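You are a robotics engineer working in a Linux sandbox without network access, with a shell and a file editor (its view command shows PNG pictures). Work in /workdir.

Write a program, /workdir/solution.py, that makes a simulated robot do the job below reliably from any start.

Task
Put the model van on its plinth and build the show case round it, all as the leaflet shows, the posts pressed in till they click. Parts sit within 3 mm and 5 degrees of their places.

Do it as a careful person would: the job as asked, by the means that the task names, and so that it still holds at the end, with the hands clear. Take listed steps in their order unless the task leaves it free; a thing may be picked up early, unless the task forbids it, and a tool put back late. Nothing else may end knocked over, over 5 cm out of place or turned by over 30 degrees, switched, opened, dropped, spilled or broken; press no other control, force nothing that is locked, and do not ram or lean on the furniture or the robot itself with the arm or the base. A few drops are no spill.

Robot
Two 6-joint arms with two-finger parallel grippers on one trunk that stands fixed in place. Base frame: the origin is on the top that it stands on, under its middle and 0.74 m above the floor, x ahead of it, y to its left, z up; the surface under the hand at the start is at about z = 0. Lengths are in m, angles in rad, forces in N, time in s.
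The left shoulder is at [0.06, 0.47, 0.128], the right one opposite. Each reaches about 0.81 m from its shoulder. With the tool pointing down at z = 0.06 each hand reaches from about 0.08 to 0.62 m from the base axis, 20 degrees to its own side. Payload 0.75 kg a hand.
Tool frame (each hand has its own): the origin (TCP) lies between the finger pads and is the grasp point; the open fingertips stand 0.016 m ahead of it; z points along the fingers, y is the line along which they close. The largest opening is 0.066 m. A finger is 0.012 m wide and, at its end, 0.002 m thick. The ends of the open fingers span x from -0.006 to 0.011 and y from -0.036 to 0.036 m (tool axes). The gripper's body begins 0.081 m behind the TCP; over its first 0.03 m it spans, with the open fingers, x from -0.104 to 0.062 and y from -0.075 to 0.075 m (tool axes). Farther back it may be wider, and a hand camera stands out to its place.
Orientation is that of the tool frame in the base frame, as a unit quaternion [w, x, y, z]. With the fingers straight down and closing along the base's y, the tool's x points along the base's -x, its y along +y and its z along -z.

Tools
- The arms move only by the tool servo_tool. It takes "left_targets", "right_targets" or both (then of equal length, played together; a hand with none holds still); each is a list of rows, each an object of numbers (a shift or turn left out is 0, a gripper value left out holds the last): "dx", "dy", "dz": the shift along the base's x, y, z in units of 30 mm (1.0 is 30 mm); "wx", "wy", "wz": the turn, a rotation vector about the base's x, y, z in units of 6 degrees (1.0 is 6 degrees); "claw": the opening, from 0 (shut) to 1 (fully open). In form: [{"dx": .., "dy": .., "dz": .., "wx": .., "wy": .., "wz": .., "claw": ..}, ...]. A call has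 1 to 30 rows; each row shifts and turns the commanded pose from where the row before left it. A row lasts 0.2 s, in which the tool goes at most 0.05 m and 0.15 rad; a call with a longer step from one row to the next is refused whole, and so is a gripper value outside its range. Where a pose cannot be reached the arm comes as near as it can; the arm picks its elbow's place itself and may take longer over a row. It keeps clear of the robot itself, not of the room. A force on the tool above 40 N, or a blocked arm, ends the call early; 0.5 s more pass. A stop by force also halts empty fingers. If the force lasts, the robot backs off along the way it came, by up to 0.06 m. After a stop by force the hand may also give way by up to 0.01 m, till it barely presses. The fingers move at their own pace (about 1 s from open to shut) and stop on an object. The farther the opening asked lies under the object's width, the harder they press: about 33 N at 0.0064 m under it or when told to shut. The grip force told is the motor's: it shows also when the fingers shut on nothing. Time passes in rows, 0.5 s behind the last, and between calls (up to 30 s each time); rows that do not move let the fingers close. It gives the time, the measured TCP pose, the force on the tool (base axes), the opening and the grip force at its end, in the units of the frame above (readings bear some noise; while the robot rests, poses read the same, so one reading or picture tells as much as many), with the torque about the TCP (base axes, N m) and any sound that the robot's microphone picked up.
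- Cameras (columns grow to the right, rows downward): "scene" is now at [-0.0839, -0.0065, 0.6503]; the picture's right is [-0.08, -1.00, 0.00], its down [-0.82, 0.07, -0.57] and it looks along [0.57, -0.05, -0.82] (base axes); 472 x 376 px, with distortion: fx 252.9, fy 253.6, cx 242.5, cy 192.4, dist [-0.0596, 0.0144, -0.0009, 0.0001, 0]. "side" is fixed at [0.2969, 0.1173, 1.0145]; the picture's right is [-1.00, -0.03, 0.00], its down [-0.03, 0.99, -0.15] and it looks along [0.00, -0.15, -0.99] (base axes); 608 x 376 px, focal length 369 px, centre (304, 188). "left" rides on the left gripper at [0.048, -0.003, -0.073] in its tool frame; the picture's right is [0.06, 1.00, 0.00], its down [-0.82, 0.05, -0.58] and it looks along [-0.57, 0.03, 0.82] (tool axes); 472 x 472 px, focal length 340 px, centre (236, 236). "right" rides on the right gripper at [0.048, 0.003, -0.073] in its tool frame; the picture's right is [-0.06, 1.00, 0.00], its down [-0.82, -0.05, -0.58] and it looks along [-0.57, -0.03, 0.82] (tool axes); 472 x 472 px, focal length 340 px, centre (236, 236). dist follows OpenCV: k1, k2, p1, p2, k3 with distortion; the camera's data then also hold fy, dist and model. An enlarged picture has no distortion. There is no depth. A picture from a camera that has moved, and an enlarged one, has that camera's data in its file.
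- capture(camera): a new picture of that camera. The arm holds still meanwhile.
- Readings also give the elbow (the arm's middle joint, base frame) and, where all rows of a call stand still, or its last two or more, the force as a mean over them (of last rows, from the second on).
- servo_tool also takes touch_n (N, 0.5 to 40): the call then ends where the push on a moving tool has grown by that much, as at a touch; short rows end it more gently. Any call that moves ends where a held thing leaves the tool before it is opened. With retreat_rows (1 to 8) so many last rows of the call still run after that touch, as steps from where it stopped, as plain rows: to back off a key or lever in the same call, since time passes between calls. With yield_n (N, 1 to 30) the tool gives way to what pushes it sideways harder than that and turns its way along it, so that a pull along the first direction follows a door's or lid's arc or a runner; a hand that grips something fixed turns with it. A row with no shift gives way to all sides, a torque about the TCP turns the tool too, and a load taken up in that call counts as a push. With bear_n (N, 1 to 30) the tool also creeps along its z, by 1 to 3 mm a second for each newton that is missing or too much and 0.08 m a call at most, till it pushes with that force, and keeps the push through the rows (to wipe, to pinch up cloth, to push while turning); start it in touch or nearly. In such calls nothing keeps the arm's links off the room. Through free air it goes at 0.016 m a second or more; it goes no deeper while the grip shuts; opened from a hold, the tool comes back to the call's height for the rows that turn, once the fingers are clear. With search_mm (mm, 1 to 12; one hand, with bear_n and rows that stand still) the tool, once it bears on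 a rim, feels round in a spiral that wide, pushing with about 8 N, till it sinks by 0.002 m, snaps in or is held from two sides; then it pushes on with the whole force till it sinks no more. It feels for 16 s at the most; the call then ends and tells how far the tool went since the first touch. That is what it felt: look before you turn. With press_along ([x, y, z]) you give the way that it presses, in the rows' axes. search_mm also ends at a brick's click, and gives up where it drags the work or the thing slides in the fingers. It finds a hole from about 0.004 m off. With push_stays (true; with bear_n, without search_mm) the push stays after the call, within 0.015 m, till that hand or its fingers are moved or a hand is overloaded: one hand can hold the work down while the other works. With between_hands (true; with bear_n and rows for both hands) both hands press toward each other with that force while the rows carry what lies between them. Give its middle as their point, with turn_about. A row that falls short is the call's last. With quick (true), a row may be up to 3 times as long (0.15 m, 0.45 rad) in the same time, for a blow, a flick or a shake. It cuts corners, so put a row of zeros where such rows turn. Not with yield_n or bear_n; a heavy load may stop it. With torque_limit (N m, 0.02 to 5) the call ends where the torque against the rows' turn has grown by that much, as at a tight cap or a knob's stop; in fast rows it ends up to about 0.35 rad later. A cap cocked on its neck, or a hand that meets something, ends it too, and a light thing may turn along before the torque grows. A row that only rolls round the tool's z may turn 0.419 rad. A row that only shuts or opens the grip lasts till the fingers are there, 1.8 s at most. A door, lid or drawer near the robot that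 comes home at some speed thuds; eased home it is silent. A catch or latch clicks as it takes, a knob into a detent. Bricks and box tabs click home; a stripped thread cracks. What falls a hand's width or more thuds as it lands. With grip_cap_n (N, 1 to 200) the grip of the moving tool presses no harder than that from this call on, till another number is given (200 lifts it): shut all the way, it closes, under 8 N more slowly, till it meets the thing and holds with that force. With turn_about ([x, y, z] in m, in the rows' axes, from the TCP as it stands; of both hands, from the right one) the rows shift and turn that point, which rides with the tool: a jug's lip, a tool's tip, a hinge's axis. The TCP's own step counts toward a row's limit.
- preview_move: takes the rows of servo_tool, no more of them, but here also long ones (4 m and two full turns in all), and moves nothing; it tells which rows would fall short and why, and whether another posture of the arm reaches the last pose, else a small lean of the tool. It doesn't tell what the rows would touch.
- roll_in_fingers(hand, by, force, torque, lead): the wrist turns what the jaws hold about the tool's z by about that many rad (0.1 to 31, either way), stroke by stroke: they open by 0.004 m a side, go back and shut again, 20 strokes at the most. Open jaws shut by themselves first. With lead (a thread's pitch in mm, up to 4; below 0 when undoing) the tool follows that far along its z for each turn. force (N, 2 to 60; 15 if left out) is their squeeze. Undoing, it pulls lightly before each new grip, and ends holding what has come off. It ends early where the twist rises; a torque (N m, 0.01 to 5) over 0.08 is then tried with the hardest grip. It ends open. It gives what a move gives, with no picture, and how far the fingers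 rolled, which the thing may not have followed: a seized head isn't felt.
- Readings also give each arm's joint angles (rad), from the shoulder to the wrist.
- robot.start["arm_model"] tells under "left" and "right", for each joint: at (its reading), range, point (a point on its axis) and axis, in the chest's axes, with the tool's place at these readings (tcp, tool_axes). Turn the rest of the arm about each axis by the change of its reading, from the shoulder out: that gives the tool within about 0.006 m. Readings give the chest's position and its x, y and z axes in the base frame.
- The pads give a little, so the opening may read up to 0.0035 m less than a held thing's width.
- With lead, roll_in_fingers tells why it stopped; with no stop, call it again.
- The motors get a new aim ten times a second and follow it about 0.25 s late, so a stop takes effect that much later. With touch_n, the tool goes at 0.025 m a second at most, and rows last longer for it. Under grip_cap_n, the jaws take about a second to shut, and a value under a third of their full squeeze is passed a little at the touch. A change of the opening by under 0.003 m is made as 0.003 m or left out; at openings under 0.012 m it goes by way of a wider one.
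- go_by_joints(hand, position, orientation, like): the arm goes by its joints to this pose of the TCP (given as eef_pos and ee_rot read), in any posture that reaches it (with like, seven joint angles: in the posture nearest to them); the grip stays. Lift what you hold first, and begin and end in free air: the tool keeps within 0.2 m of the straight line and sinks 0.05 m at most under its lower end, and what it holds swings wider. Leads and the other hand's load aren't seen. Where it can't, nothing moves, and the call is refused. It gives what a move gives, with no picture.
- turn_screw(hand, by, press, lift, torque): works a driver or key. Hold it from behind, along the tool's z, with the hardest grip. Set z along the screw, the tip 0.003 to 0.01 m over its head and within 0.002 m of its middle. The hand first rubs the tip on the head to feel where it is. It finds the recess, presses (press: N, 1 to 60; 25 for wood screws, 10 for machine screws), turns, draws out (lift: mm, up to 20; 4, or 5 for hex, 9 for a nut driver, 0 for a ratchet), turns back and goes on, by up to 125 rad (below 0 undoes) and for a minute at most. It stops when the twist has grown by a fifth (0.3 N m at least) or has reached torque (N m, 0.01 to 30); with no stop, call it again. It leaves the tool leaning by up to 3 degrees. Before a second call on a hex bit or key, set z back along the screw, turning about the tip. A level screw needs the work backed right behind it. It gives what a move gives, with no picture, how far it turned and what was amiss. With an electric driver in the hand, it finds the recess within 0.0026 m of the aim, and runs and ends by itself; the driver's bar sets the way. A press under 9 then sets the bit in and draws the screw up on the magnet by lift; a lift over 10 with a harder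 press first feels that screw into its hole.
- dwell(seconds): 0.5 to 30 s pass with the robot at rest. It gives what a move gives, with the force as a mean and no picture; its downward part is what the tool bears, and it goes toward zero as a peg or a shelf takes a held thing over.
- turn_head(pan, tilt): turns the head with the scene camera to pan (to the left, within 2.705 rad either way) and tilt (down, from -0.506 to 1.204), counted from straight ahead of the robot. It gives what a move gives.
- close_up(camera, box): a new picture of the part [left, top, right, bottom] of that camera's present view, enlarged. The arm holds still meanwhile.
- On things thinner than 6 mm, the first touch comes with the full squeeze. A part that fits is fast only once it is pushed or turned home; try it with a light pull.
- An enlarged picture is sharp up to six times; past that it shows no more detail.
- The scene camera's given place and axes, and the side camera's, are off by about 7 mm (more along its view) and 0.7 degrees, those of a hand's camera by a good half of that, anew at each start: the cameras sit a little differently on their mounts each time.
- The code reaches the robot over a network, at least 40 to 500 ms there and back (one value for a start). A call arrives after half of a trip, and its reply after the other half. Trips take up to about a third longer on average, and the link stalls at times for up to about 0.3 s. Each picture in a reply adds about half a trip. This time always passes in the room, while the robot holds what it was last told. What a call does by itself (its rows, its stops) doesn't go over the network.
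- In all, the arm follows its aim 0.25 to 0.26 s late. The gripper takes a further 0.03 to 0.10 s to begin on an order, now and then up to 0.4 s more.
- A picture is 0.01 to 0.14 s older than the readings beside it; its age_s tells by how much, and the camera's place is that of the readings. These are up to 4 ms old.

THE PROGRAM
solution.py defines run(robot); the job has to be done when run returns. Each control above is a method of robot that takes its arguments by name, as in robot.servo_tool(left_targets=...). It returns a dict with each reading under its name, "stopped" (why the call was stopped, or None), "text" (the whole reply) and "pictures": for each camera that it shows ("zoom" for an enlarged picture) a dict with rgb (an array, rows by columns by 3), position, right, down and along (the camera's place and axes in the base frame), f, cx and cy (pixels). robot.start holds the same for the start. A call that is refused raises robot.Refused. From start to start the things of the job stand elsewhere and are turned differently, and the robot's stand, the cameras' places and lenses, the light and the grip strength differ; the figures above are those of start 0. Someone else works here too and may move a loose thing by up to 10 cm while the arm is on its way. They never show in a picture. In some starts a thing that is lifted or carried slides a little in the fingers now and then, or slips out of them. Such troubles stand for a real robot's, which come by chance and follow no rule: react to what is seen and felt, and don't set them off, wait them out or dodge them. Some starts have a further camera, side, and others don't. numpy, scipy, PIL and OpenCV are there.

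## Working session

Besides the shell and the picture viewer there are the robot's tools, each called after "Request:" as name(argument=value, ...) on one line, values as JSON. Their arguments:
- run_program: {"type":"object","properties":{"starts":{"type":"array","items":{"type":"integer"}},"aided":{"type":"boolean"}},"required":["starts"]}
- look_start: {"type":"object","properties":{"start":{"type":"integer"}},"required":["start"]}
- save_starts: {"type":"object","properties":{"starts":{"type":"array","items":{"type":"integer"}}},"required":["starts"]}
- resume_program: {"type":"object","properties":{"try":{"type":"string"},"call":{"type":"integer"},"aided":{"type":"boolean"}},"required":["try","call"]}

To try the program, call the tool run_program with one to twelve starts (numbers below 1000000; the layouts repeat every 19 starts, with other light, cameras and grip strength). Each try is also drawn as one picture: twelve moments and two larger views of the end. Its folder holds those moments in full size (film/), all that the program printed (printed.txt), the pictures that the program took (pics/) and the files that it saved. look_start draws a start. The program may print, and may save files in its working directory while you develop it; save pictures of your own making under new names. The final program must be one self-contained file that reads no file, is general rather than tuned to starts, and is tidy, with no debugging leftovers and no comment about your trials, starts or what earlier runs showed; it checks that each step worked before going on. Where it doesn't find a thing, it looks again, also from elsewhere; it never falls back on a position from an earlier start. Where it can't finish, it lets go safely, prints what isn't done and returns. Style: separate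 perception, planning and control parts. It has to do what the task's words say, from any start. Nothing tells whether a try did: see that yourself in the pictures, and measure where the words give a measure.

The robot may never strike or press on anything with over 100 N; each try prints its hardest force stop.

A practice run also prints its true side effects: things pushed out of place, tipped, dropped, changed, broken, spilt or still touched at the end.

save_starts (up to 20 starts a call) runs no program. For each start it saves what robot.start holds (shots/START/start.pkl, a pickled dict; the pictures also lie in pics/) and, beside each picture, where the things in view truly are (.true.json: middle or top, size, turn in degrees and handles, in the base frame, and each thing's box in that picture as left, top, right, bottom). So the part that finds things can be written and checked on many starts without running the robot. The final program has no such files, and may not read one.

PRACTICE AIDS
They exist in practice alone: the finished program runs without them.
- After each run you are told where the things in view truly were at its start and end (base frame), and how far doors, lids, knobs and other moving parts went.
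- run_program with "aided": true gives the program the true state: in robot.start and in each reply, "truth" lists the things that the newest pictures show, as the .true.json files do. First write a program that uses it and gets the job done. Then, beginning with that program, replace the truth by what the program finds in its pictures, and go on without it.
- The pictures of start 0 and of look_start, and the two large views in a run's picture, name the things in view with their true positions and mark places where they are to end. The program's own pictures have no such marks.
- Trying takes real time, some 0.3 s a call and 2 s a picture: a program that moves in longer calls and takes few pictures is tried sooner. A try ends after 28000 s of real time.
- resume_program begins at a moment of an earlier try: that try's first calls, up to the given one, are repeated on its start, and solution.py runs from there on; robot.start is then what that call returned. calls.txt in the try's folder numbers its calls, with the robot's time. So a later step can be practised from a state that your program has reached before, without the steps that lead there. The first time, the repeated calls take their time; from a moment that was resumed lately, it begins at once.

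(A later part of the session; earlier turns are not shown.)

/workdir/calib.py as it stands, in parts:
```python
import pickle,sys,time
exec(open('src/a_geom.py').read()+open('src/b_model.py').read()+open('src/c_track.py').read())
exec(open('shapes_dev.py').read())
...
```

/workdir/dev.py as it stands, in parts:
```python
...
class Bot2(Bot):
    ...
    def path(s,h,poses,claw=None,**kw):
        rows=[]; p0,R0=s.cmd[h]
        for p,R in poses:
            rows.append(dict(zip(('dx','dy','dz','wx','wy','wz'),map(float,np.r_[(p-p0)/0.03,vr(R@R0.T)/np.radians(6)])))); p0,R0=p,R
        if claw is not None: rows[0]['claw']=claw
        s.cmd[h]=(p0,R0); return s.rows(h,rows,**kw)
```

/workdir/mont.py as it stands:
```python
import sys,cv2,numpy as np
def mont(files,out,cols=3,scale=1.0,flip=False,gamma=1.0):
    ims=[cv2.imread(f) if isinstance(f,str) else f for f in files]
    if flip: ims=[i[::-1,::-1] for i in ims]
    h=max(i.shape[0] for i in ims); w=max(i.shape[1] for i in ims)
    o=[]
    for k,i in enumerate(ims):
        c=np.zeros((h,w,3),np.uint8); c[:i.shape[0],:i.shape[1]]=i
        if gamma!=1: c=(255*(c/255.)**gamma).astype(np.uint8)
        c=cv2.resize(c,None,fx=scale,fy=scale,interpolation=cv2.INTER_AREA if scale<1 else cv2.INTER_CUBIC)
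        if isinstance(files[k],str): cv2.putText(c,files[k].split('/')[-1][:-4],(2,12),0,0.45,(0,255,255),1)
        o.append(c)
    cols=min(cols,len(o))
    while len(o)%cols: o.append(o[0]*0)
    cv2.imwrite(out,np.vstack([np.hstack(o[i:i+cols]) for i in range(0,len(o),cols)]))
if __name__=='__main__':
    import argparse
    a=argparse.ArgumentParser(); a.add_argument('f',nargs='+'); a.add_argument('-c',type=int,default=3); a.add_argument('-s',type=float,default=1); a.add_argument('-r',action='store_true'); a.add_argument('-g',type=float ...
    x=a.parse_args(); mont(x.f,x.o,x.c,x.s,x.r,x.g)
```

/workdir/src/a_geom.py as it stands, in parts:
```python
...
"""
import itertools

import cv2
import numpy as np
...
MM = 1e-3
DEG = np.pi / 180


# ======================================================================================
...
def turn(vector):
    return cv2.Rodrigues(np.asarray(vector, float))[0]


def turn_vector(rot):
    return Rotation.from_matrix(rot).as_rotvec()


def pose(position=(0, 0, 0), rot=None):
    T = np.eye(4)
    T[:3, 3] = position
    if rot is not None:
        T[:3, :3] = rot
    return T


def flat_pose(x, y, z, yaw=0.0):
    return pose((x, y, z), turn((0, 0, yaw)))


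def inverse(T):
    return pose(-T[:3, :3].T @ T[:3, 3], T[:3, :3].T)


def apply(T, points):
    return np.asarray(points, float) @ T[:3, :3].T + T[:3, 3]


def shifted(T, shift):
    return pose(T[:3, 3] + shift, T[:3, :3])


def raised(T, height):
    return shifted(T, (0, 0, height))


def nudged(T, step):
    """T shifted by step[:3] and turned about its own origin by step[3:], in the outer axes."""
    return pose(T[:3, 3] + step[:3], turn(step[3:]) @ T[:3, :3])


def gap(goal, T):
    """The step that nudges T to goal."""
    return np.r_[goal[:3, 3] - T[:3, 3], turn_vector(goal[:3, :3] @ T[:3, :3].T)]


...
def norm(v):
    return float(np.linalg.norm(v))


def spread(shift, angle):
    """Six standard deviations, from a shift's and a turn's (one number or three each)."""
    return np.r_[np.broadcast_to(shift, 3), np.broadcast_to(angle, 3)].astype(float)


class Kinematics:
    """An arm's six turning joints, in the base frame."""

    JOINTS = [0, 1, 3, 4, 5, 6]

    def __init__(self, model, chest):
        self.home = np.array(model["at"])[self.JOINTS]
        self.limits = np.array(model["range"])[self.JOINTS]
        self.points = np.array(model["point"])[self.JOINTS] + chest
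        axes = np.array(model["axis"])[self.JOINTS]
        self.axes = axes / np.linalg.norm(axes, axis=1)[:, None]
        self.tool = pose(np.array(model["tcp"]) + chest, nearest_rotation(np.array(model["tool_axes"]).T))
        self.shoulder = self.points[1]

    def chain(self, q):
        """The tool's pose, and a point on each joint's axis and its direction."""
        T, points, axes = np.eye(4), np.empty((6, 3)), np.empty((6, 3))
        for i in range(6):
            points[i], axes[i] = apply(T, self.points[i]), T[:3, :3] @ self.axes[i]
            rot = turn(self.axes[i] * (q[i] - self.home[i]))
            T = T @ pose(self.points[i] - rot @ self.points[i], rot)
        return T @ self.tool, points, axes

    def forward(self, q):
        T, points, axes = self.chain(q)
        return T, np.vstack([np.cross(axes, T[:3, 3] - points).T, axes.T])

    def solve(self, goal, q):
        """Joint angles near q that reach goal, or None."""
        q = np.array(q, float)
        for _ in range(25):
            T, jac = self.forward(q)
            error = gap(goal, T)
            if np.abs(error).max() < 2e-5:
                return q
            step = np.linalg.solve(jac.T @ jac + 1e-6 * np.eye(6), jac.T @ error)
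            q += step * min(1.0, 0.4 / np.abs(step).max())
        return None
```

```bash
cd /workdir && mkdir -p old && cp -r src old/src1 && sed -i "s#src/#old/src1/#g" calib.py && python - <<'E'
s=open('src/a_geom.py').read()
s=s[:s.index('class Kinematics')]+'''class Kinematics:
    """An arm in the base frame. Its joints: waist, shoulder, elbow, forearm roll, wrist bend, wrist roll."""

    def __init__(self, model, chest):
        self.shoulder, elbow, wrist = (np.array(model["point"])[k] + chest for k in (1, 3, 5))
        self.lengths = norm(elbow - self.shoulder), norm(wrist - elbow), norm(model["tcp"] + chest - wrist)

    def chain(self, q):
        """The frames of upper arm, forearm and tool, each with its z along the link."""
        upper = pose(self.shoulder, about_z(q[0]) @ about_y(q[1]))
        fore = upper @ pose((0, 0, self.lengths[0]), about_y(q[2]) @ about_z(q[3]))
        wrist = fore @ pose((0, 0, self.lengths[1]), about_y(q[4]) @ about_z(q[5]))
        return upper, fore, wrist @ pose((0, 0, self.lengths[2]))

    def forward(self, q):
        return self.chain(q)[2]

    def jacobian(self, q):
        upper, fore, tool = self.chain(q)
        wrist = apply(fore, (0, 0, self.lengths[1]))
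        points = np.array([self.shoulder, self.shoulder, fore[:3, 3], wrist, wrist, wrist])
        axes = np.array([UP, upper[:3, 1], upper[:3, 1], fore[:3, 2], fore[:3, 1], tool[:3, 2]])
        return np.vstack([np.cross(axes, tool[:3, 3] - points).T, axes.T])

    def solve(self, tool):
        """The joint angles with the elbow up; out of reach, those of the stretched arm."""
        upper, fore, hand = self.lengths
        x, y, z = tool[:3, 3] - hand * tool[:3, 2] - self.shoulder
        elbow = math.acos(max(-1, min(1, (x * x + y * y + z * z - upper ** 2 - fore ** 2) / (2 * upper * fore))))
        shoulder = math.atan2(math.hypot(x, y), z) - math.atan2(fore * math.sin(elbow), upper + fore * math.cos(elbow))
        waist = math.atan2(y, x)
        rest = (about_z(waist) @ about_y(shoulder + elbow)).T @ tool[:3, :3]
        return np.array([waist, shoulder, elbow, math.atan2(rest[1, 2], rest[0, 2]),
                         math.acos(max(-1, min(1, rest[2, 2]))), math.atan2(rest[2, 1], -rest[2, 0])])
'''
s=s.replace("import itertools\n","import itertools\nimport math\n").replace("DEG = np.pi / 180\n","DEG = np.pi / 180\nUP = np.array([0.0, 0.0, 1.0])\n")
s=s.replace('''def turn_vector(''','''def about_y(angle):
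    c, s = math.cos(angle), math.sin(angle)
    return np.array([[c, 0, s], [0, 1, 0], [-s, 0, c]])


def about_z(angle):
    c, s = math.cos(angle), math.sin(angle)
    return np.array([[c, -s, 0], [s, c, 0], [0, 0, 1]])


def turn_vector(''').replace("turn((0, 0, yaw))","about_z(yaw)")
open('src/a_geom.py','w').write(s)
E
cat > t_kin.py <<'E'
import pickle
exec(open('src/a_geom.py').read())
np.set_printoptions(suppress=True,precision=4,linewidth=200)
def readpose(r,h):
    q=r[h+'_ee_rot']; return pose(r[h+'_eef_pos'],Rotation.from_quat([*q[1:],q[0]]).as_matrix())
for n in (0,5,9):
  st=pickle.load(open(f'shots/{n}/start.pkl','rb'))
  for h in('left','right'):
    k=Kinematics(st['arm_model'][h],np.array(st['chest position'])); T=readpose(st,h); q=k.solve(T); print(k.shoulder,np.array(k.lengths),q,st[h+'_joint angles'],abs(gap(k.forward(q),T)).max())
J=k.jacobian(q); print(abs(J-np.array([gap(k.forward(q+1e-6*e),k.forward(q))/1e-6 for e in np.eye(6)]).T).max())
L=pickle.load(open('runs/008_start0/log.pkl','rb')); st=pickle.load(open('shots/0/start.pkl','rb'))
for i in(15,16,25,35,40):
    h=L[i]['cam']; k=Kinematics(st['arm_model'][h],np.array(st['chest position'])); print(h,k.solve(readpose(L[i]['read'],h)),L[i]['read'][h+'_joint angles'])
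import json
for t in json.load(open('shots/0/pics/000_scene.true.json'))['things']: print(t)
E
python t_kin.py
```

```text
[0.0601 0.4701 0.1279] [0.3059 0.3    0.1997] [-0.9326  0.6143  0.8055  0.0004  1.739  -0.9266] [0.932, 0.417, 0.0, 1.004, 0.0, 1.738, 0.927] 8.326672684688674e-17
[ 0.0601 -0.4699  0.1279] [0.3059 0.3    0.1998] [ 0.8923  0.4374  0.8907 -0.0001  1.8264  0.8863] [0.892, 0.243, 0.0, 1.086, 0.0, 1.827, 0.887] 1.3310035028590089e-16
[0.06   0.4702 0.1279] [0.3059 0.3    0.1997] [-0.8701  0.2541  1.2443  0.0003  1.656  -0.8681] [0.869, 0.058, 0.0, 1.442, 0.0, 1.656, 0.866] 1.3065488564082183e-16
[ 0.06   -0.4698  0.1279] [0.3058 0.3    0.1997] [ 0.9014  0.4584  0.9038 -0.0028  1.7925  0.8948] [0.901, 0.264, 0.0, 1.098, 0.0, 1.794, 0.895] 1.641231248663387e-16
[0.0598 0.47   0.1279] [0.3059 0.3    0.1997] [-0.6948  0.264   1.3058  0.      1.5875 -0.6928] [0.696, 0.07, 0.0, 1.501, 0.0, 1.588, 0.693] 1.9681909326996273e-16
[ 0.0598 -0.47    0.1279] [0.3059 0.3    0.1997] [ 0.9408  0.6712  0.7143 -0.0007  1.7705  0.9347] [0.941, 0.475, 0.0, 0.911, 0.0, 1.772, 0.935] 7.245265024625798e-17
1.948244220395523e-07
left [-0.9227  0.6099  1.1426 -0.3663  1.027   0.7859] [0.923, 0.414, 0.0, 1.337, 0.365, 1.028, -0.785]
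left [-1.1422  0.5688  1.0914  0.1299  1.1711 -0.383 ] [1.141, 0.372, 0.0, 1.288, -0.129, 1.171, 0.382]
left [-0.9585  0.8067  0.89    0.1149  0.8863  0.6653] [0.958, 0.611, 0.0, 1.086, -0.115, 0.887, -0.663]
right [ 1.1042  0.4452  1.2934 -0.1156  1.0916  0.3503] [1.105, 0.251, 0.0, 1.487, -0.117, 1.093, 0.351]
right [ 0.789   0.8408  0.8163 -0.0041  1.5148  1.6915] [0.789, 0.646, 0.0, 1.011, -0.002, 1.515, 1.689]
{'name': 'model van', 'centre': [0.468, -0.079, 0.032], 'size': [0.121, 0.048, 0.047], 'yaw': 128.0, 'tilt': 0, 'foot_top_z': [0.008, 0.055], 'box': [232, 147, 268, 176]}
{'name': 'long pane', 'centre': [0.368, -0.256, 0.04], 'size': [0.152, 0.003, 0.061], 'yaw': -90.0, 'tilt': 0, 'foot_top_z': [0.009, 0.07], 'box': [285, 171, 338, 185]}
{'name': 'short pane', 'centre': [0.28, -0.198, 0.04], 'size': [0.082, 0.003, 0.061], 'yaw': -90.0, 'tilt': 0, 'foot_top_z': [0.009, 0.07], 'box': [283, 198, 315, 209]}
{'name': 'long pane', 'centre': [0.453, -0.256, 0.04], 'size': [0.152, 0.003, 0.061], 'yaw': -90.0, 'tilt': 0, 'foot_top_z': [0.009, 0.07], 'box': [281, 150, 330, 164]}
{'name': 'short pane', 'centre': [0.28, -0.32, 0.04], 'size': [0.082, 0.003, 0.061], 'yaw': -90.0, 'tilt': 0, 'foot_top_z': [0.009, 0.07], 'box': [324, 194, 356, 206]}
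{'name': 'case lid', 'centre': [0.217, 0.186, 0.023], 'size': [0.182, 0.112, 0.03], 'yaw': -5.0, 'tilt': 0, 'foot_top_z': [0.008, 0.039], 'box': [134, 208, 188, 272]}
{'name': 'corner post', 'centre': [0.428, 0.291, 0.045], 'size': [0.014, 0.014, 0.072], 'yaw': -90.0, 'tilt': 0, 'foot_top_z': [0.009, 0.081], 'box': [126, 163, 138, 180]}
{'name': 'corner post', 'centre': [0.428, 0.241, 0.045], 'size': [0.014, 0.014, 0.072], 'yaw': -90.0, 'tilt': 0, 'foot_top_z': [0.009, 0.081], 'box': [143, 162, 154, 178]}
{'name': 'corner post', 'centre': [0.428, 0.191, 0.045], 'size': [0.014, 0.014, 0.072], 'yaw': -90.0, 'tilt': 0, 'foot_top_z': [0.009, 0.081], 'box': [159, 161, 170, 178]}
{'name': 'corner post', 'centre': [0.428, 0.141, 0.045], 'size': [0.014, 0.014, 0.072], 'yaw': -90.0, 'tilt': 0, 'foot_top_z': [0.009, 0.081], 'box': [176, 160, 185, 177]}
{'name': 'model plinth', 'centre': [0.338, -0.02, 0.018], 'size': [0.188, 0.118, 0.02], 'yaw': -90.0, 'tilt': 0, 'foot_top_z': [0.008, 0.028], 'box': [203, 177, 269, 216]}
{'name': 'case board', 'centre': [0.358, -0.02, 0.011], 'size': [0.74, 0.29, 0.021], 'yaw': -90.0, 'tilt': 0, 'foot_top_z': [0.0, 0.021], 'box': [104, 152, 366, 245]}
{'name': 'case leaflet', 'centre': [0.633, -0.02, 0.133], 'size': [0.42, 0.193, 0.265], 'yaw': -90.0, 'tilt': 0, 'foot_top_z': [0.0, 0.265], 'box': [164, 53, 292, 154]}
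```

```bash
cd /workdir && cat > solution.py <<'E'
import sys,pickle; sys.path.insert(0,'/workdir')
exec(open('/workdir/src/a_geom.py').read())
np.set_printoptions(suppress=True,precision=1,linewidth=200)
DOWN=np.diag([-1.,1,-1])
class Link:
    def __init__(s,robot): s.robot,s.reading=robot,robot.start
    def call(s,name,**a): s.reading=getattr(s.robot,name)(**a); return s.reading
class Arm:
    def __init__(s,link,side):
        s.link,s.side=link,side; st=link.robot.start
        s.kin=Kinematics(st['arm_model'][side],np.array(st['chest position'])); s.aim=s.q(); s.bias=np.zeros(6)
    def T(s):
        r=s.link.reading; q=r[s.side+'_ee_rot']; return pose(r[s.side+'_eef_pos'],Rotation.from_quat([*q[1:],q[0]]).as_matrix())
    def q(s): return s.kin.solve(s.T())
    def rows(s,aims):
        T=[s.kin.forward(q) for q in [s.aim,*aims]]
        return [dict(zip(('dx','dy','dz','wx','wy','wz'),map(float,gap(b,a)/spread(0.03,6*DEG)))) for a,b in zip(T,T[1:])]
    def send(s,aims,claw=None,**o):
        rows=s.rows(aims); s.aim=aims[-1].copy()
        if claw is not None: rows[0]['claw']=claw
        for i in range(0,len(rows),30): r=s.link.call('servo_tool',**{s.side+'_targets':rows[i:i+30]},**o)
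        return r
    def go(s,q,claw=None):
        g=gap(s.kin.forward(q),s.kin.forward(s.aim)); n=int(max(norm(g[:3])/0.025,np.abs(q-s.aim).sum()/0.12))+2
        a=s.aim; return s.send([a+(q+s.bias-a)*k/n for k in range(1,n+1)],claw)
def tool(yaw,tilt): return about_z(yaw*DEG)@about_y(-tilt*DEG)@DOWN
def run(robot):
    link=Link(robot); A={h:Arm(link,h) for h in('left','right')}; L={}; f=open('o.txt','w')
    def keep(n,r,c): L[n]=dict(pic=r['pictures'][c],read={k:v for k,v in r.items() if k not in('pictures','text')})
    for h,s in(('left',1),('right',-1)):
        a=A[h]; a.go(a.kin.solve(pose((0.33,0.45*s,0.26),DOWN)))
        keep(h+'1',link.call('capture',camera=h),h); a.send([a.aim]*5,claw=0.25); keep(h+'2',link.call('capture',camera=h),h)
    link.call('turn_head',pan=0,tilt=0.98)
    keep('full',link.call('close_up',camera='scene',box=[0,0,472,376]),'zoom')
    for n,b in dict(leaf=[150,35,340,186],mid=[160,120,330,255],l=[70,130,240,265],r=[240,120,410,255]).items(): keep(n,link.call('close_up',camera='scene',box=b),'zoom')
    L['start']={k:v for k,v in robot.start.items() if k!='pictures'}
    pickle.dump(L,open('L.pkl','wb'))
    a=A['left']; rng=np.random.default_rng(0); D=[]
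    BAND=np.array([3,7,6,5,6,5])*1e-3
    for P,y,t in (((0.30,0.06,0.14),-90,0),((0.38,-0.08,0.14),-90,35),((0.42,0.2,0.14),0,0)):
        T=pose(P,tool(y,t)); a.go(a.kin.solve(raised(T,0.03)))
        for k in range(3):
            goal=shifted(T,rng.normal(size=3)*[1e-3,1e-3,0]+[0,0,-0.004*k]); qg=a.kin.solve(goal)
            for it in range(4):
                q=a.q(); d=qg-q; sg=np.clip(d/0.001,-1,1); c=qg+a.bias+sg*BAND
                a.send([c,c,c,qg+a.bias]); q2=a.q(); miss=qg-q2
                e=gap(goal@pose((0,0,0.06)),a.T()@pose((0,0,0.06)))*1e3
                print(k,it,'want',d*1e3,'miss',miss*1e3,'e',e,'bias',a.bias*1e3,file=f); D.append((k,it,d,miss,e))
                a.bias=a.bias+0.8*miss
    pickle.dump(D,open('D.pkl','wb'))
E
echo ok
```

```text
ok
```

Request:
run_program(starts=[1,2,5])

```text
start 1: the program ran to its end; ended at 91 s after 53 calls; force stops 0; side effects: none; picture: runs/009_start1/film.png
truly, at the start (base frame, m): model van middle [0.466, -0.001, 0.032], turned -96.0 degrees; long pane middle [0.368, -0.256, 0.04], turned -90.0 degrees; short pane middle [0.28, -0.198, 0.04], turned -90.0 degrees; long pane middle [0.453, -0.256, 0.04], turned -90.0 degrees; short pane middle [0.28, -0.32, 0.04], turned -90.0 degrees; case lid middle [0.225, 0.271, 0.023], turned 48.0 degrees; corner post middle [0.428, 0.291, 0.045], turned -90.0 degrees; corner post middle [0.428, 0.241, 0.045], turned -90.0 degrees; corner post middle [0.428, 0.191, 0.045], turned -90.0 degrees; corner post middle [0.428, 0.141, 0.045], turned -90.0 degrees; model plinth middle [0.338, -0.02, 0.018], turned -90.0 degrees; case board middle [0.358, -0.02, 0.011], turned -90.0 degrees; case leaflet middle [0.619, -0.013, 0.133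], turned -89.0 degrees; polishing cloth middle [0.315, 0.507, 0.019], its own corners [[0.46, 0.467, 0.001], [0.338, 0.456, 0.001], [0.221, 0.608, 0.018], [0.314, 0.469, 0.042]], 23% lying open
truly, at the end (base frame, m): model van middle [0.466, -0.001, 0.032], turned -96.0 degrees; long pane middle [0.368, -0.256, 0.04], turned -90.0 degrees; short pane middle [0.28, -0.198, 0.04], turned -90.0 degrees; long pane middle [0.453, -0.256, 0.04], turned -90.0 degrees; short pane middle [0.28, -0.32, 0.04], turned -90.0 degrees; case lid middle [0.225, 0.271, 0.023], turned 48.0 degrees; corner post middle [0.428, 0.291, 0.045], turned -90.0 degrees; corner post middle [0.428, 0.241, 0.045], turned -90.0 degrees; corner post middle [0.428, 0.191, 0.045], turned -90.0 degrees; corner post middle [0.428, 0.141, 0.045], turned -90.0 degrees; model plinth middle [0.338, -0.02, 0.018], turned -90.0 degrees; case board middle [0.358, -0.02, 0.011], turned -90.0 degrees; case leaflet middle [0.619, -0.013, 0.133], turned -89.0 degrees; orange t-shirt middle [0.531, -0.502, 0.044], its own corners (two of the hem, then the upper outer ends) [[0.523, -0.408, 0.003], [0.549, -0.512, 0.002], [0.402, -0.421, 0.012], [0.59, -0.433, 0.001]], the middle of its top edge [0.499, -0.612, 0.005], 12% lying open; polishing cloth middle [0.315, 0.507, 0.019], its own corners [[0.46, 0.467, 0.001], [0.338, 0.456, 0.001], [0.221, 0.608, 0.018], [0.314, 0.469, 0.042]], 23% lying open

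start 2: the program ran to its end; ended at 88 s after 54 calls; force stops 0; side effects: none; picture: runs/009_start2/film.png
truly, at the start (base frame, m): model van middle [0.45, -0.109, 0.032], turned -89.0 degrees; long pane middle [0.368, -0.306, 0.04], turned -90.0 degrees; short pane middle [0.28, -0.248, 0.04], turned -90.0 degrees; long pane middle [0.453, -0.306, 0.04], turned -90.0 degrees; short pane middle [0.28, -0.37, 0.04], turned -90.0 degrees; case lid middle [0.31, 0.225, 0.023], turned 59.0 degrees; corner post middle [0.428, 0.241, 0.045], turned -90.0 degrees; corner post middle [0.428, 0.191, 0.045], turned -90.0 degrees; corner post middle [0.428, 0.141, 0.045], turned -90.0 degrees; corner post middle [0.428, 0.091, 0.045], turned -90.0 degrees; model plinth middle [0.338, -0.07, 0.018], turned -90.0 degrees; case board middle [0.358, -0.07, 0.011], turned -90.0 degrees; case leaflet middle [0.634, -0.09, 0.133], turned -90.0 degrees; orange t-shirt middle [0.531, -0.551, 0.044], its own corners (two of the hem, then the upper outer ends) [[0.523, -0.458, 0.003], [0.549, -0.562, 0.002], [0.402, -0.471, 0.012], [0.59, -0.483, 0.001]], the middle of its top edge [0.499, -0.662, 0.005], 12% lying open
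truly, at the end (base frame, m): model van middle [0.45, -0.109, 0.032], turned -89.0 degrees; long pane middle [0.368, -0.306, 0.04], turned -90.0 degrees; short pane middle [0.28, -0.248, 0.04], turned -90.0 degrees; long pane middle [0.453, -0.306, 0.04], turned -90.0 degrees; short pane middle [0.28, -0.37, 0.04], turned -90.0 degrees; case lid middle [0.31, 0.225, 0.023], turned 59.0 degrees; corner post middle [0.428, 0.241, 0.045], turned -90.0 degrees; corner post middle [0.428, 0.191, 0.045], turned -90.0 degrees; corner post middle [0.428, 0.141, 0.045], turned -90.0 degrees; corner post middle [0.428, 0.091, 0.045], turned -90.0 degrees; polishing cloth middle [0.315, 0.457, 0.019], its own corners [[0.46, 0.417, 0.001], [0.338, 0.406, 0.001], [0.221, 0.558, 0.018], [0.314, 0.42, 0.042]], 23% lying open; model plinth middle [0.338, -0.07, 0.018], turned -90.0 degrees; orange t-shirt middle [0.531, -0.551, 0.044], its own corners (two of the hem, then the upper outer ends) [[0.523, -0.458, 0.003], [0.549, -0.562, 0.002], [0.402, -0.471, 0.012], [0.59, -0.483, 0.001]], the middle of its top edge [0.499, -0.662, 0.005], 12% lying open; case board middle [0.358, -0.07, 0.011], turned -90.0 degrees; case leaflet middle [0.634, -0.09, 0.133], turned -90.0 degrees

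start 5: the program ran to its end; ended at 82 s after 53 calls; force stops 0; side effects: none; picture: runs/009_start5/film.png
truly, at the start (base frame, m): model van middle [0.518, 0.289, 0.027], turned 167.0 degrees; long pane middle [0.368, -0.256, 0.04], turned -90.0 degrees; short pane middle [0.28, -0.198, 0.04], turned -90.0 degrees; long pane middle [0.453, -0.256, 0.04], turned -90.0 degrees; short pane middle [0.28, -0.32, 0.04], turned -90.0 degrees; case lid middle [0.215, 0.194, 0.023], turned 33.0 degrees; corner post middle [0.428, 0.291, 0.045], turned -90.0 degrees; corner post middle [0.428, 0.241, 0.045], turned -90.0 degrees; corner post middle [0.428, 0.191, 0.045], turned -90.0 degrees; corner post middle [0.428, 0.141, 0.045], turned -90.0 degrees; model plinth middle [0.338, -0.02, 0.018], turned -90.0 degrees; case board middle [0.358, -0.02, 0.011], turned -90.0 degrees; case leaflet middle [0.619, -0.01, 0.133], turned -89.0 degrees; polishing cloth middle [0.315, 0.507, 0.019], its own corners [[0.46, 0.467, 0.001], [0.338, 0.456, 0.001], [0.221, 0.608, 0.018], [0.314, 0.47, 0.042]], 23% lying open
truly, at the end (base frame, m): model van middle [0.518, 0.289, 0.027], turned 167.0 degrees; long pane middle [0.368, -0.256, 0.04], turned -90.0 degrees; short pane middle [0.28, -0.198, 0.04], turned -90.0 degrees; long pane middle [0.453, -0.256, 0.04], turned -90.0 degrees; short pane middle [0.28, -0.32, 0.04], turned -90.0 degrees; case lid middle [0.215, 0.194, 0.023], turned 33.0 degrees; corner post middle [0.428, 0.291, 0.045], turned -90.0 degrees; corner post middle [0.428, 0.241, 0.045], turned -90.0 degrees; corner post middle [0.428, 0.191, 0.045], turned -90.0 degrees; corner post middle [0.428, 0.141, 0.045], turned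 -90.0 degrees; model plinth middle [0.338, -0.02, 0.018], turned -90.0 degrees; case board middle [0.358, -0.02, 0.011], turned -90.0 degrees; case leaflet middle [0.619, -0.01, 0.133], turned -89.0 degrees; orange t-shirt middle [0.531, -0.501, 0.044], its own corners (two of the hem, then the upper outer ends) [[0.523, -0.408, 0.003], [0.549, -0.512, 0.002], [0.402, -0.421, 0.012], [0.59, -0.433, 0.001]], the middle of its top edge [0.499, -0.612, 0.005], 12% lying open; polishing cloth middle [0.315, 0.507, 0.019], its own corners [[0.46, 0.467, 0.001], [0.338, 0.456, 0.001], [0.221, 0.608, 0.018], [0.314, 0.47, 0.042]], 23% lying open
```

```bash
cd /workdir && cut -c1-190 runs/009_start1/o.txt | sed 's/  */ /g'; python - <<'E'
import pickle,numpy as np
from mont import mont
np.set_printoptions(precision=2,suppress=True)
o=[]
for n in(1,2,5):
    D=pickle.load(open(f'runs/009_start{n}/D.pkl','rb'))
    for it in range(4): print(n,it,np.sqrt(np.mean([d[4]**2 for d in D if d[1]==it],0)))
    L=pickle.load(open(f'runs/009_start{n}/L.pkl','rb')); o+=[L[k]['pic']['rgb'][:,:,::-1] for k in('full','leaf','left1','right2')]
    print({k:v for k,v in L['full']['pic'].items() if k!='rgb'})
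mont(o,'pics/m.png',4)
E
```

```text
0 0 want [ -10.7 11.6 89.6 20. -123. -2.4] miss [ -9. -8. 11.7 20. -17.2 -8.5] e [ 1.5 -0.7 0.3 -1.4 -24. -2.8] bias [0. 0. 0. 0. 0. 0.]
0 1 want [ -9. -8. 11.7 20. -17.2 -8.5] miss [-0.3 -7.2 -0.5 4. 0.5 -6.5] e [ 0.9 0.1 3.6 -4.2 -7.1 5.7] bias [ -7.2 -6.4 9.3 16. -13.7 -6.8]
0 2 want [-0.3 -7.2 -0.5 4. 0.5 -6.5] miss [-1.3 -6.6 1.2 1.6 -8.6 -4.3] e [ 0.9 -2. 2.8 -11.3 -8.5 2.8] bias [ -7.5 -12.2 8.9 19.2 -13.3 -11.9]
0 3 want [-1.3 -6.6 1.2 1.6 -8.6 -4.3] miss [-1.8 1. -2.9 1.4 4.4 3.7] e [-0.6 0. 0.4 2.8 0. -5.7] bias [ -8.5 -17.5 9.8 20.5 -20.2 -15.4]
1 0 want [-2.2 4.1 5.5 1.4 -7.2 3.2] miss [ 1. 5.2 -2.3 0.9 1.4 -4.8] e [ 0.6 0.3 -1.8 4.2 1.4 5.7] bias [ -9.9 -16.8 7.5 21.6 -16.7 -12.4]
1 1 want [ 1. 5.2 -2.3 0.9 1.4 -4.8] miss [ 1.7 5.9 -2.4 -2.5 -2.1 9.1] e [ 0.6 -0.7 -2.1 -0. 2.8 -7.1] bias [ -9.2 -12.6 5.7 22.4 -15.5 -16.3]
1 2 want [ 1.7 5.9 -2.4 -2.5 -2.1 9.1] miss [-2.6 4.1 2.2 3.4 -3.4 -5.9] e [-0.3 -0.2 -2.6 4.2 -1.4 2.8] bias [ -7.8 -7.9 3.8 20.4 -17.2 -9. ]
1 3 want [-2.6 4.1 2.2 3.4 -3.4 -5.9] miss [ 1.6 3.6 -6.4 -5.9 1.3 5.2] e [ 0.1 -1.6 0.2 -4.2 4.2 -2.8] bias [ -9.9 -4.6 5.6 23.1 -19.9 -13.7]
2 0 want [ 5.3 3.2 7.7 -5.9 -12.4 9. ] miss [ 1. -6.4 8.2 4.4 -2.8 -1.1] e [ 0.7 2. 0.6 1.4 -4.2 1.4] bias [ -8.6 -1.8 0.5 18.4 -18.9 -9.6]
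2 1 want [ 1. -6.4 8.2 4.4 -2.8 -1.1] miss [-0.7 -5.5 4.8 -3.5 6. 2.7] e [-2.4 1.7 1.2 2.8 5.7 -2.8] bias [ -7.8 -6.9 7.1 22. -21.1 -10.4]
2 2 want [-0.7 -5.5 4.8 -3.5 6. 2.7] miss [-2. -6.5 -4.5 4.9 -0.2 -9.8] e [ 1.2 -1.4 4.4 -7.1 -9.9 7.1] bias [ -8.4 -11.3 10.9 19.2 -16.3 -8.3]
2 3 want [-2. -6.5 -4.5 4.9 -0.2 -9.8] miss [-1.4 -2.6 -1.2 -2.9 -1. 1.9] e [-0.8 -1.4 1.6 -5.7 -0. -2.8] bias [-10. -16.5 7.3 23.1 -16.4 -16.1]
0 0 want [ 5. 11.9 95.6 -26.4 -105.8 51.8] miss [ 3.9 9.8 -1.4 3. -4.4 -0.4] e [ 3.5 0.9 -5.7 5.4 0.4 5.8] bias [-11. -18.6 6.3 20.8 -17.2 -14.6]
0 1 want [ 3.9 9.8 -1.4 3. -4.4 -0.4] miss [-1.2 6.5 -4.5 0.4 -0.7 2.2] e [-0. -1.1 -2.3 1.3 -0.9 -2.7] bias [ -8. -10.7 5.2 23.2 -20.8 -15. ]
0 2 want [-1.2 6.5 -4.5 0.4 -0.7 2.2] miss [ 2.3 -7.6 7.7 0.8 -3.3 -1.7] e [ 1.2 1.5 2.1 -1.8 -1.4 4.9] bias [ -8.9 -5.6 1.6 23.5 -21.4 -13.2]
0 3 want [ 2.3 -7.6 7.7 0.8 -3.3 -1.7] miss [ -4.3 -5.5 -23.7 1.6 16.3 -0.4] e [ -1.8 -3.3 11.7 -10.7 -9.2 -10.4] bias [ -7.1 -11.6 7.8 24.2 -24. -14.6]
1 0 want [-5.5 -9.2 -3.7 -1.6 0.8 5.8] miss [ 2.7 -11.4 14.9 -2.1 -12.5 0.7] e [ 1.7 1. 2.9 -7.6 -3.7 7.1] bias [-10.5 -16. -11.1 25.5 -11. -14.9]
1 1 want [ 2.7 -11.4 14.9 -2.1 -12.5 0.7] miss [-0.9 -6.4 8.7 3.1 0.5 -1.5] e [-1.1 1.6 0.3 4. 0. 0. ] bias [ -8.4 -25.2 0.8 23.8 -21. -14.3]
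1 2 want [-0.9 -6.4 8.7 3.1 0.5 -1.5] miss [ 0. -0.4 3.4 -6.8 -6.4 4.1] e [-0.4 -1.2 0.1 -6.3 1.3 -0.4] bias [ -9.1 -30.3 7.7 26.3 -20.6 -15.5]
1 3 want [ 0. -0.4 3.4 -6.8 -6.4 4.1] miss [-0.7 -1.7 9.8 4.6 -4.7 -1.1] e [-0.1 1.4 -2.9 5.8 -0.9 1.8] bias [ -9.1 -30.6 10.4 20.8 -25.7 -12.3]
2 0 want [ 1.3 5.5 10.3 1.8 -10.9 4.6] miss [-1.4 5.8 2.1 -2.5 -1.1 1.1] e [-1.5 -0.3 -4.3 4. 5.4 -1.7] bias [ -9.7 -31.9 18.2 24.5 -29.5 -13.1]
2 1 want [-1.4 5.8 2.1 -2.5 -1.1 1.1] miss [ 0.9 6.5 -17. 6.9 9.9 -11.4] e [ 2.1 -0.3 1.2 2.7 0.4 5.8] bias [-10.8 -27.3 19.9 22.4 -30.4 -12.2]
2 2 want [ 0.9 6.5 -17. 6.9 9.9 -11.4] miss [ 1.2 5.9 4.8 -10.9 -5.5 15.3] e [-0.9 -0.7 -4.3 -1.8 3.3 -8.4] bias [-10.1 -22.2 6.3 27.9 -22.6 -21.3]
2 3 want [ 1.2 5.9 4.8 -10.9 -5.5 15.3] miss [ 1.7 0.7 2.4 2.3 2.1 -1.9] e [ 0.6 1.6 -1.9 5.4 2.2 2.3] bias [ -9.1 -17.5 10.1 19.2 -27. -9.1]
0 0 want [ 12.2 17.8 71.4 -10.6 -62. 5.3] miss [ 6.2 19.2 -23. -13.2 34.2 6.7] e [-2.4 1.1 -1.9 8. 32. 2. ] bias [ -7.7 -16.9 12.1 21.1 -25.3 -10.7]
0 1 want [ 6.2 19.2 -23. -13.2 34.2 6.7] miss [-0.4 9.3 -7.7 0.4 1.2 -2.4] e [ 1.3 -1. -1.9 2. 2. 2. ] bias [-2.8 -1.6 -6.3 10.5 2. -5.3]
0 2 want [-0.4 9.3 -7.7 0.4 1.2 -2.4] miss [-0.4 -1.5 6. -6.1 -6.5 8.7] e [-1.1 -1.3 -1.1 -6. 2. -8. ] bias [ -3.1 5.9 -12.5 10.9 3. -7.2]
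0 3 want [-0.4 -1.5 6. -6.1 -6.5 8.7] miss [ 1.8 1.4 -4.5 0. 13.1 -2.2] e [-1.2 1.9 0.7 6. 8. 4. ] bias [-3.4 4.7 -7.8 6. -2.2 -0.3]
1 0 want [ 0. 10. -4.1 0. 4.1 -4. ] miss [-0.3 -1.9 3.2 0.8 -5.7 1.6] e [ 0.5 -0.3 -0.1 -2. -4. -2. ] bias [ -1.9 5.8 -11.3 6. 8.3 -2.1]
1 1 want [-0.3 -1.9 3.2 0.8 -5.7 1.6] miss [-0. -1.4 2.1 0. -0.7 -6. ] e [-0.3 0.2 0. 0. 0. 6. ] bias [-2.1 4.3 -8.8 6.7 3.7 -0.8]
1 2 want [-0. -1.4 2.1 0. -0.7 -6. ] miss [-0. -2. -0.3 -0.8 -3.3 4.1] e [ 0.7 -0.8 1. -4. -4. -4. ] bias [-2.2 3.1 -7. 6.7 3.1 -5.6]
1 3 want [-0. -2. -0.3 -0.8 -3.3 4.1] miss [-0.2 -0.4 -1.8 0. 2.2 -0.2] e [-0. -0.1 0.7 0. 0. 0. ] bias [-2.2 1.5 -7.3 6. 0.5 -2.3]
2 0 want [ 0.6 -0.6 12.1 0. -11.5 0.6] miss [ 0.1 -0.5 5.5 0.8 0.6 -0. ] e [-1.3 1.3 -1.4 4. 4. 0. ] bias [-2.3 1.2 -8.7 6. 2.2 -2.5]
2 1 want [ 0.1 -0.5 5.5 0.8 0.6 -0. ] miss [ 0.1 0.4 -2.6 -2. -1.8 0.5] e [ 0.7 -1.1 0.6 -4. -2. 0. ] bias [-2.2 0.8 -4.3 6.7 2.7 -2.5]
2 2 want [ 0.1 0.4 -2.6 -2. -1.8 0.5] miss [ 0.3 -0.7 -0.6 1.2 -0.3 0.1] e [ 0.5 0.2 0.5 0. -2. 0. ] bias [-2.1 1.1 -6.4 5. 1.3 -2.1]
2 3 want [ 0.3 -0.7 -0.6 1.2 -0.3 0.1] miss [ 0.6 -0. -1. -3.3 -1.4 -0.7] e [ 0.2 -0.8 0.3 -4. 0. 2. ] bias [-1.9 0.5 -6.8 6. 1. -2. ]
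1 0 [ 1.77  1.05  2.76  4.82 13.73  3.9 ]
1 1 [1.29 1.04 1.82 2.81 3.31 4.36]
1 2 [0.86 1.19 2.57 5.71 4.84 5.18]
1 3 [0.81 1.63 4.11 5.66 4.38 4.54]
{'position': array([-0.08,  0.  ,  0.65]), 'right': array([ 0., -1.,  0.]), 'down': array([-0.83, -0.  , -0.56]), 'along': array([ 0.56,  0.  , -0.83]), 'f': 226.6, 'cx': 242.6, 'cy': 191.8, 'age_s': 0.037}
2 0 [ 1.52  0.76  2.46  3.48 13.16  2.37]
2 1 [0.67 0.89 2.77 3.68 5.97 2.28]
2 2 [1.01 1.01 2.1  4.94 4.77 2.19]
2 3 [0.63 0.75 2.07 3.6  3.61 3.13]
{'position': array([-0.08,  0.  ,  0.65]), 'right': array([ 0., -1.,  0.]), 'down': array([-0.83, -0.  , -0.56]), 'along': array([ 0.56,  0.  , -0.83]), 'f': 253.4, 'cx': 242.8, 'cy': 191.9, 'age_s': 0.043}
5 0 [ 1.51  1.53  2.59  5.88 10.02  3.97]
5 1 [1.49 0.73 1.26 3.61 5.19 4.87]
5 2 [1.57 0.5  2.34 2.92 3.38 5.35]
5 3 [1.17 0.73 0.79 3.54 3.95 3.94]
{'position': array([-0.08, -0.  ,  0.65]), 'right': array([-0., -1.,  0.]), 'down': array([-0.83,  0.  , -0.56]), 'along': array([ 0.56, -0.  , -0.83]), 'f': 219.3, 'cx': 242.6, 'cy': 191.7, 'age_s': 0.071}
```

View /workdir/pics/m.png

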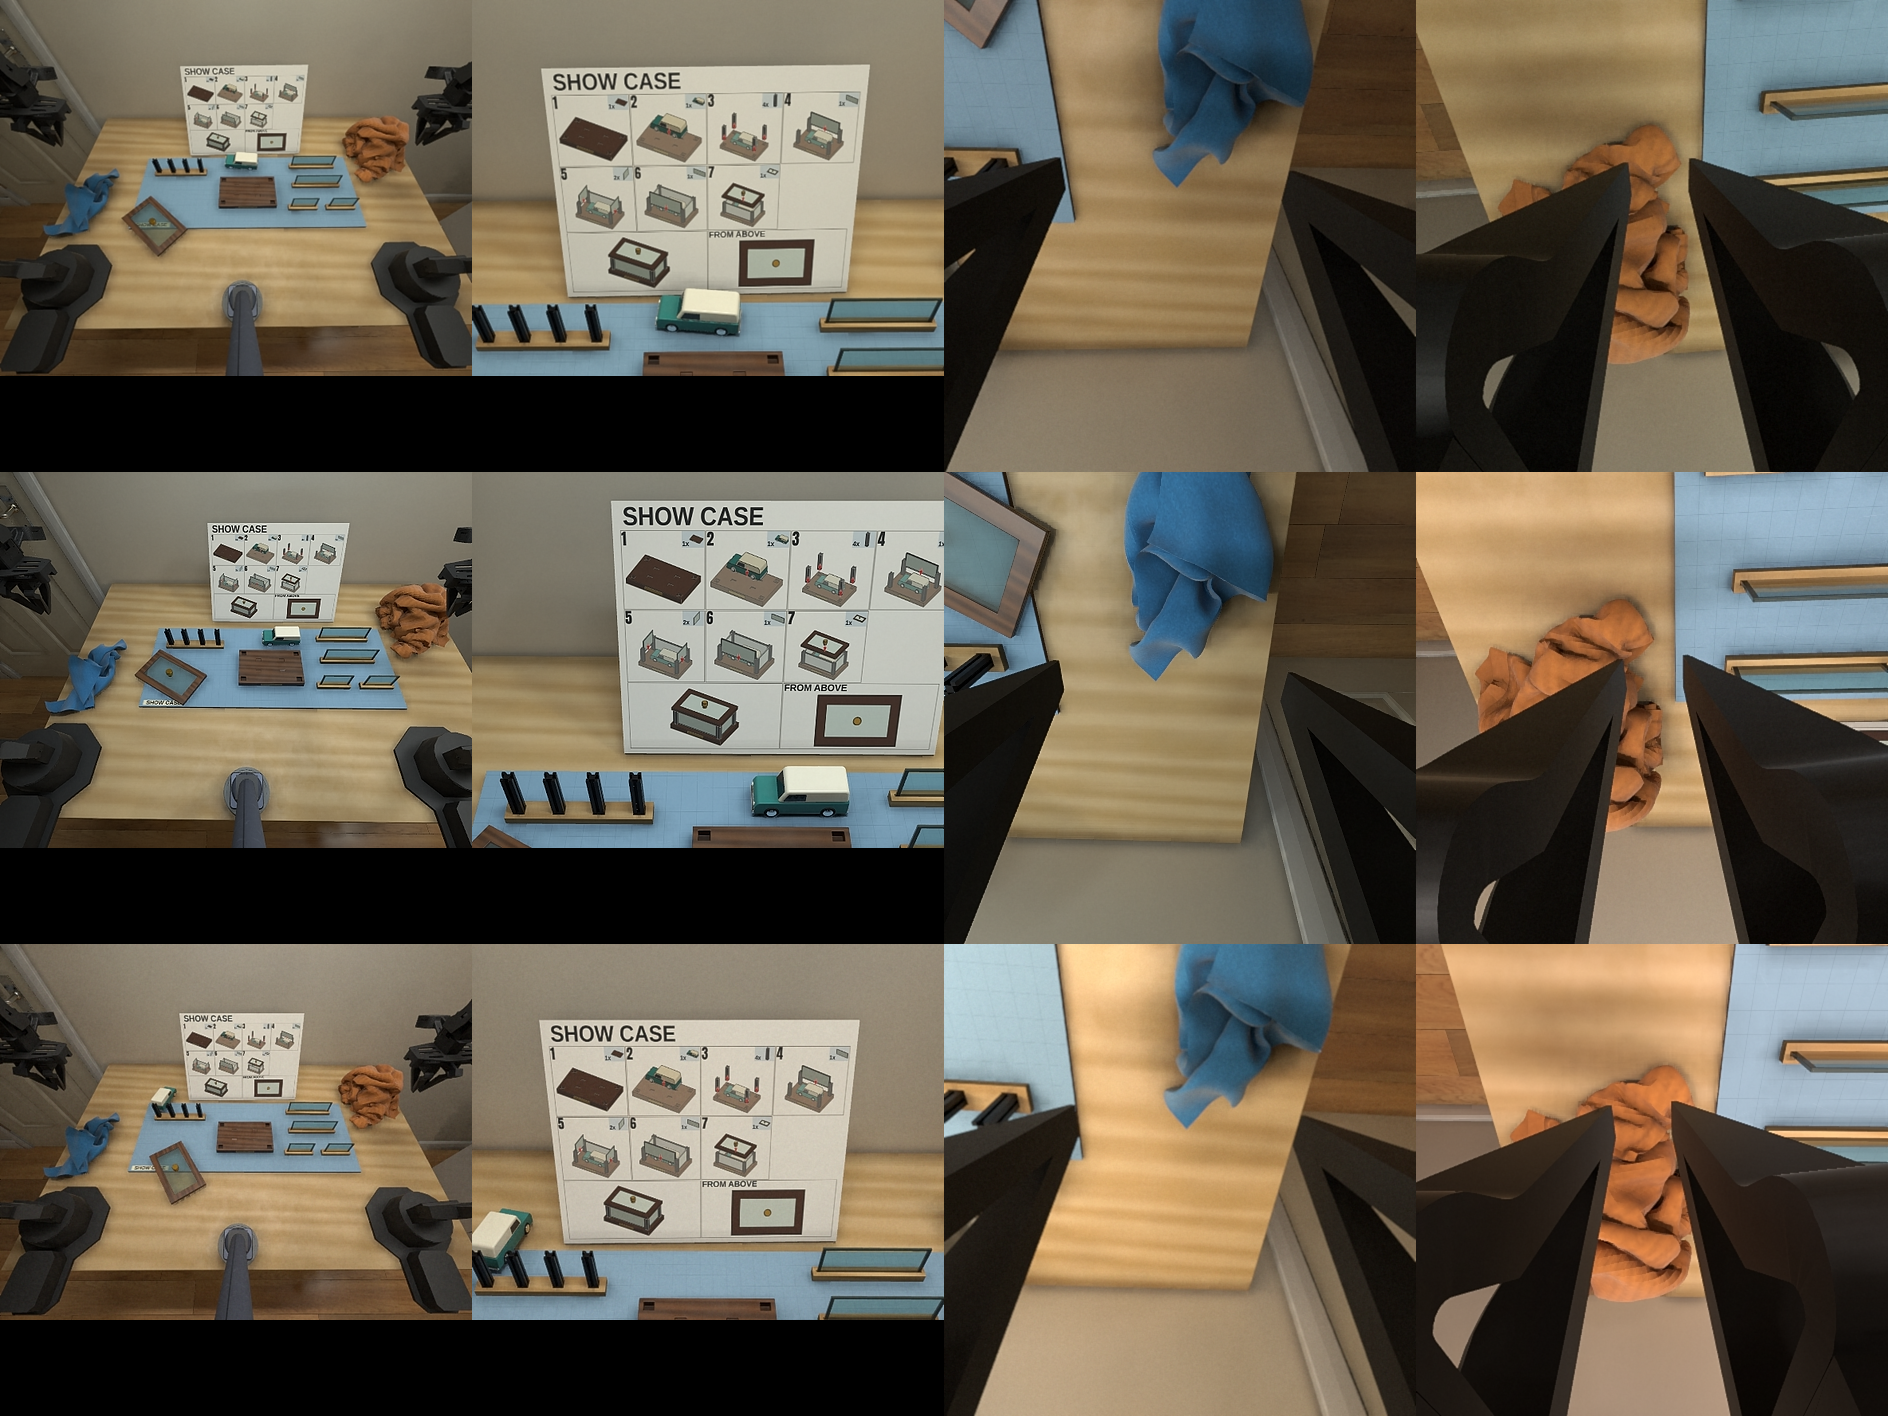

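```bash
cd /workdir && python - <<'E'
s=open('solution.py').read()
head=s[:s.index('def run(robot)')]
open('exp_head.py','w').write(head)
open('solution.py','w').write(head+'''
def run(robot):
    link=Link(robot); A={h:Arm(link,h) for h in('left','right')}; f=open('o.txt','w')
    a=A['right']; a.go(a.kin.solve(pose((0.33,-0.45,0.26),DOWN)))
    a=A['left']; rng=np.random.default_rng(0); D=[]; tip=pose((0,0,0.06))
    for mode in(0,1,2):
      for P,y,t in (((0.30,0.06,0.14),-90,0),((0.38,-0.08,0.14),-90,35),((0.42,0.2,0.14),0,0)):
        goal=pose(P,tool(y,t))@tip; aim=raised(goal,0.04); a.go(a.kin.solve(aim@inverse(tip)))
        aim=nudged(aim,gap(raised(goal,0.04),a.T()@tip)*[1,1,0,1,1,1]+[0,0,-0.025,0,0,0]); a.go(a.kin.solve(aim@inverse(tip)))
        for it in range(12):
            e=gap(goal,a.T()@tip); D.append((mode,it,e*1e3)); print(mode,it,e*1e3,file=f)
            step=e*[.8,.8,0,0,0,0]+[0,0,-0.0015,0,0,0]
            if it==0: step[3:]=e[3:]
            aim=nudged(aim,step); rows=[aim]
            if mode==1: rows=[shifted(aim,r*1e-3*np.array([np.cos(k*np.pi/2),np.sin(k*np.pi/2),0])) for k,r in enumerate((3,3,2.5,2.5,2,1.5,1,0))]
            if mode==2: rows=[nudged(aim,np.r_[0,0,0,0,0,0.03]),aim]
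            a.send([a.kin.solve(T@inverse(tip)) for T in rows])
    pickle.dump(D,open('D.pkl','wb'))
    for e in (1.6,1.8,1.9,2.0,2.1,2.18):
        out=''
        for roll in np.arange(-3,3.1,0.5):
            q0=a.q(); q=np.array([-0.8,0.4,1.0,0,e,roll]); qs=[q0+(q-q0)*k/8 for k in range(1,9)]
            t=robot.preview_move(left_targets=a.rows(qs))['text']; out+='x' if 'short' in t else '.'
            if 'short' in t: last=t
        print(e,out,file=f)
    print(t,last,file=f)
''')
E
```

```text
(no output)
```

Request:
run_program(starts=[1])

```text
start 1: the program ran to its end; ended at 237 s after 205 calls; force stops 0; side effects: none; picture: runs/010_start1/film.png
truly, at the start (base frame, m): model van middle [0.466, -0.001, 0.032], turned -96.0 degrees; long pane middle [0.368, -0.256, 0.04], turned -90.0 degrees; short pane middle [0.28, -0.198, 0.04], turned -90.0 degrees; long pane middle [0.453, -0.256, 0.04], turned -90.0 degrees; short pane middle [0.28, -0.32, 0.04], turned -90.0 degrees; case lid middle [0.225, 0.271, 0.023], turned 48.0 degrees; corner post middle [0.428, 0.291, 0.045], turned -90.0 degrees; corner post middle [0.428, 0.241, 0.045], turned -90.0 degrees; corner post middle [0.428, 0.191, 0.045], turned -90.0 degrees; corner post middle [0.428, 0.141, 0.045], turned -90.0 degrees; model plinth middle [0.338, -0.02, 0.018], turned -90.0 degrees; case board middle [0.358, -0.02, 0.011], turned -90.0 degrees; case leaflet middle [0.619, -0.013, 0.133], turned -89.0 degrees; polishing cloth middle [0.315, 0.507, 0.019], its own corners [[0.46, 0.467, 0.001], [0.338, 0.456, 0.001], [0.221, 0.608, 0.018], [0.314, 0.469, 0.042]], 23% lying open
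truly, at the end (base frame, m): model van middle [0.466, -0.001, 0.032], turned -96.0 degrees; long pane middle [0.368, -0.256, 0.04], turned -90.0 degrees; short pane middle [0.28, -0.198, 0.04], turned -90.0 degrees; long pane middle [0.453, -0.256, 0.04], turned -90.0 degrees; short pane middle [0.28, -0.32, 0.04], turned -90.0 degrees; case lid middle [0.225, 0.271, 0.023], turned 48.0 degrees; corner post middle [0.428, 0.291, 0.045], turned -90.0 degrees; corner post middle [0.428, 0.241, 0.045], turned -90.0 degrees; corner post middle [0.428, 0.191, 0.045], turned -90.0 degrees; corner post middle [0.428, 0.141, 0.045], turned -90.0 degrees; model plinth middle [0.338, -0.02, 0.018], turned -90.0 degrees; case board middle [0.358, -0.02, 0.011], turned -90.0 degrees; case leaflet middle [0.619, -0.013, 0.133], turned -89.0 degrees; orange t-shirt middle [0.531, -0.502, 0.044], its own corners (two of the hem, then the upper outer ends) [[0.523, -0.408, 0.003], [0.549, -0.512, 0.002], [0.402, -0.421, 0.012], [0.59, -0.433, 0.001]], the middle of its top edge [0.499, -0.612, 0.005], 12% lying open; polishing cloth middle [0.315, 0.507, 0.019], its own corners [[0.46, 0.467, 0.001], [0.338, 0.456, 0.001], [0.221, 0.608, 0.018], [0.314, 0.469, 0.042]], 23% lying open
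```

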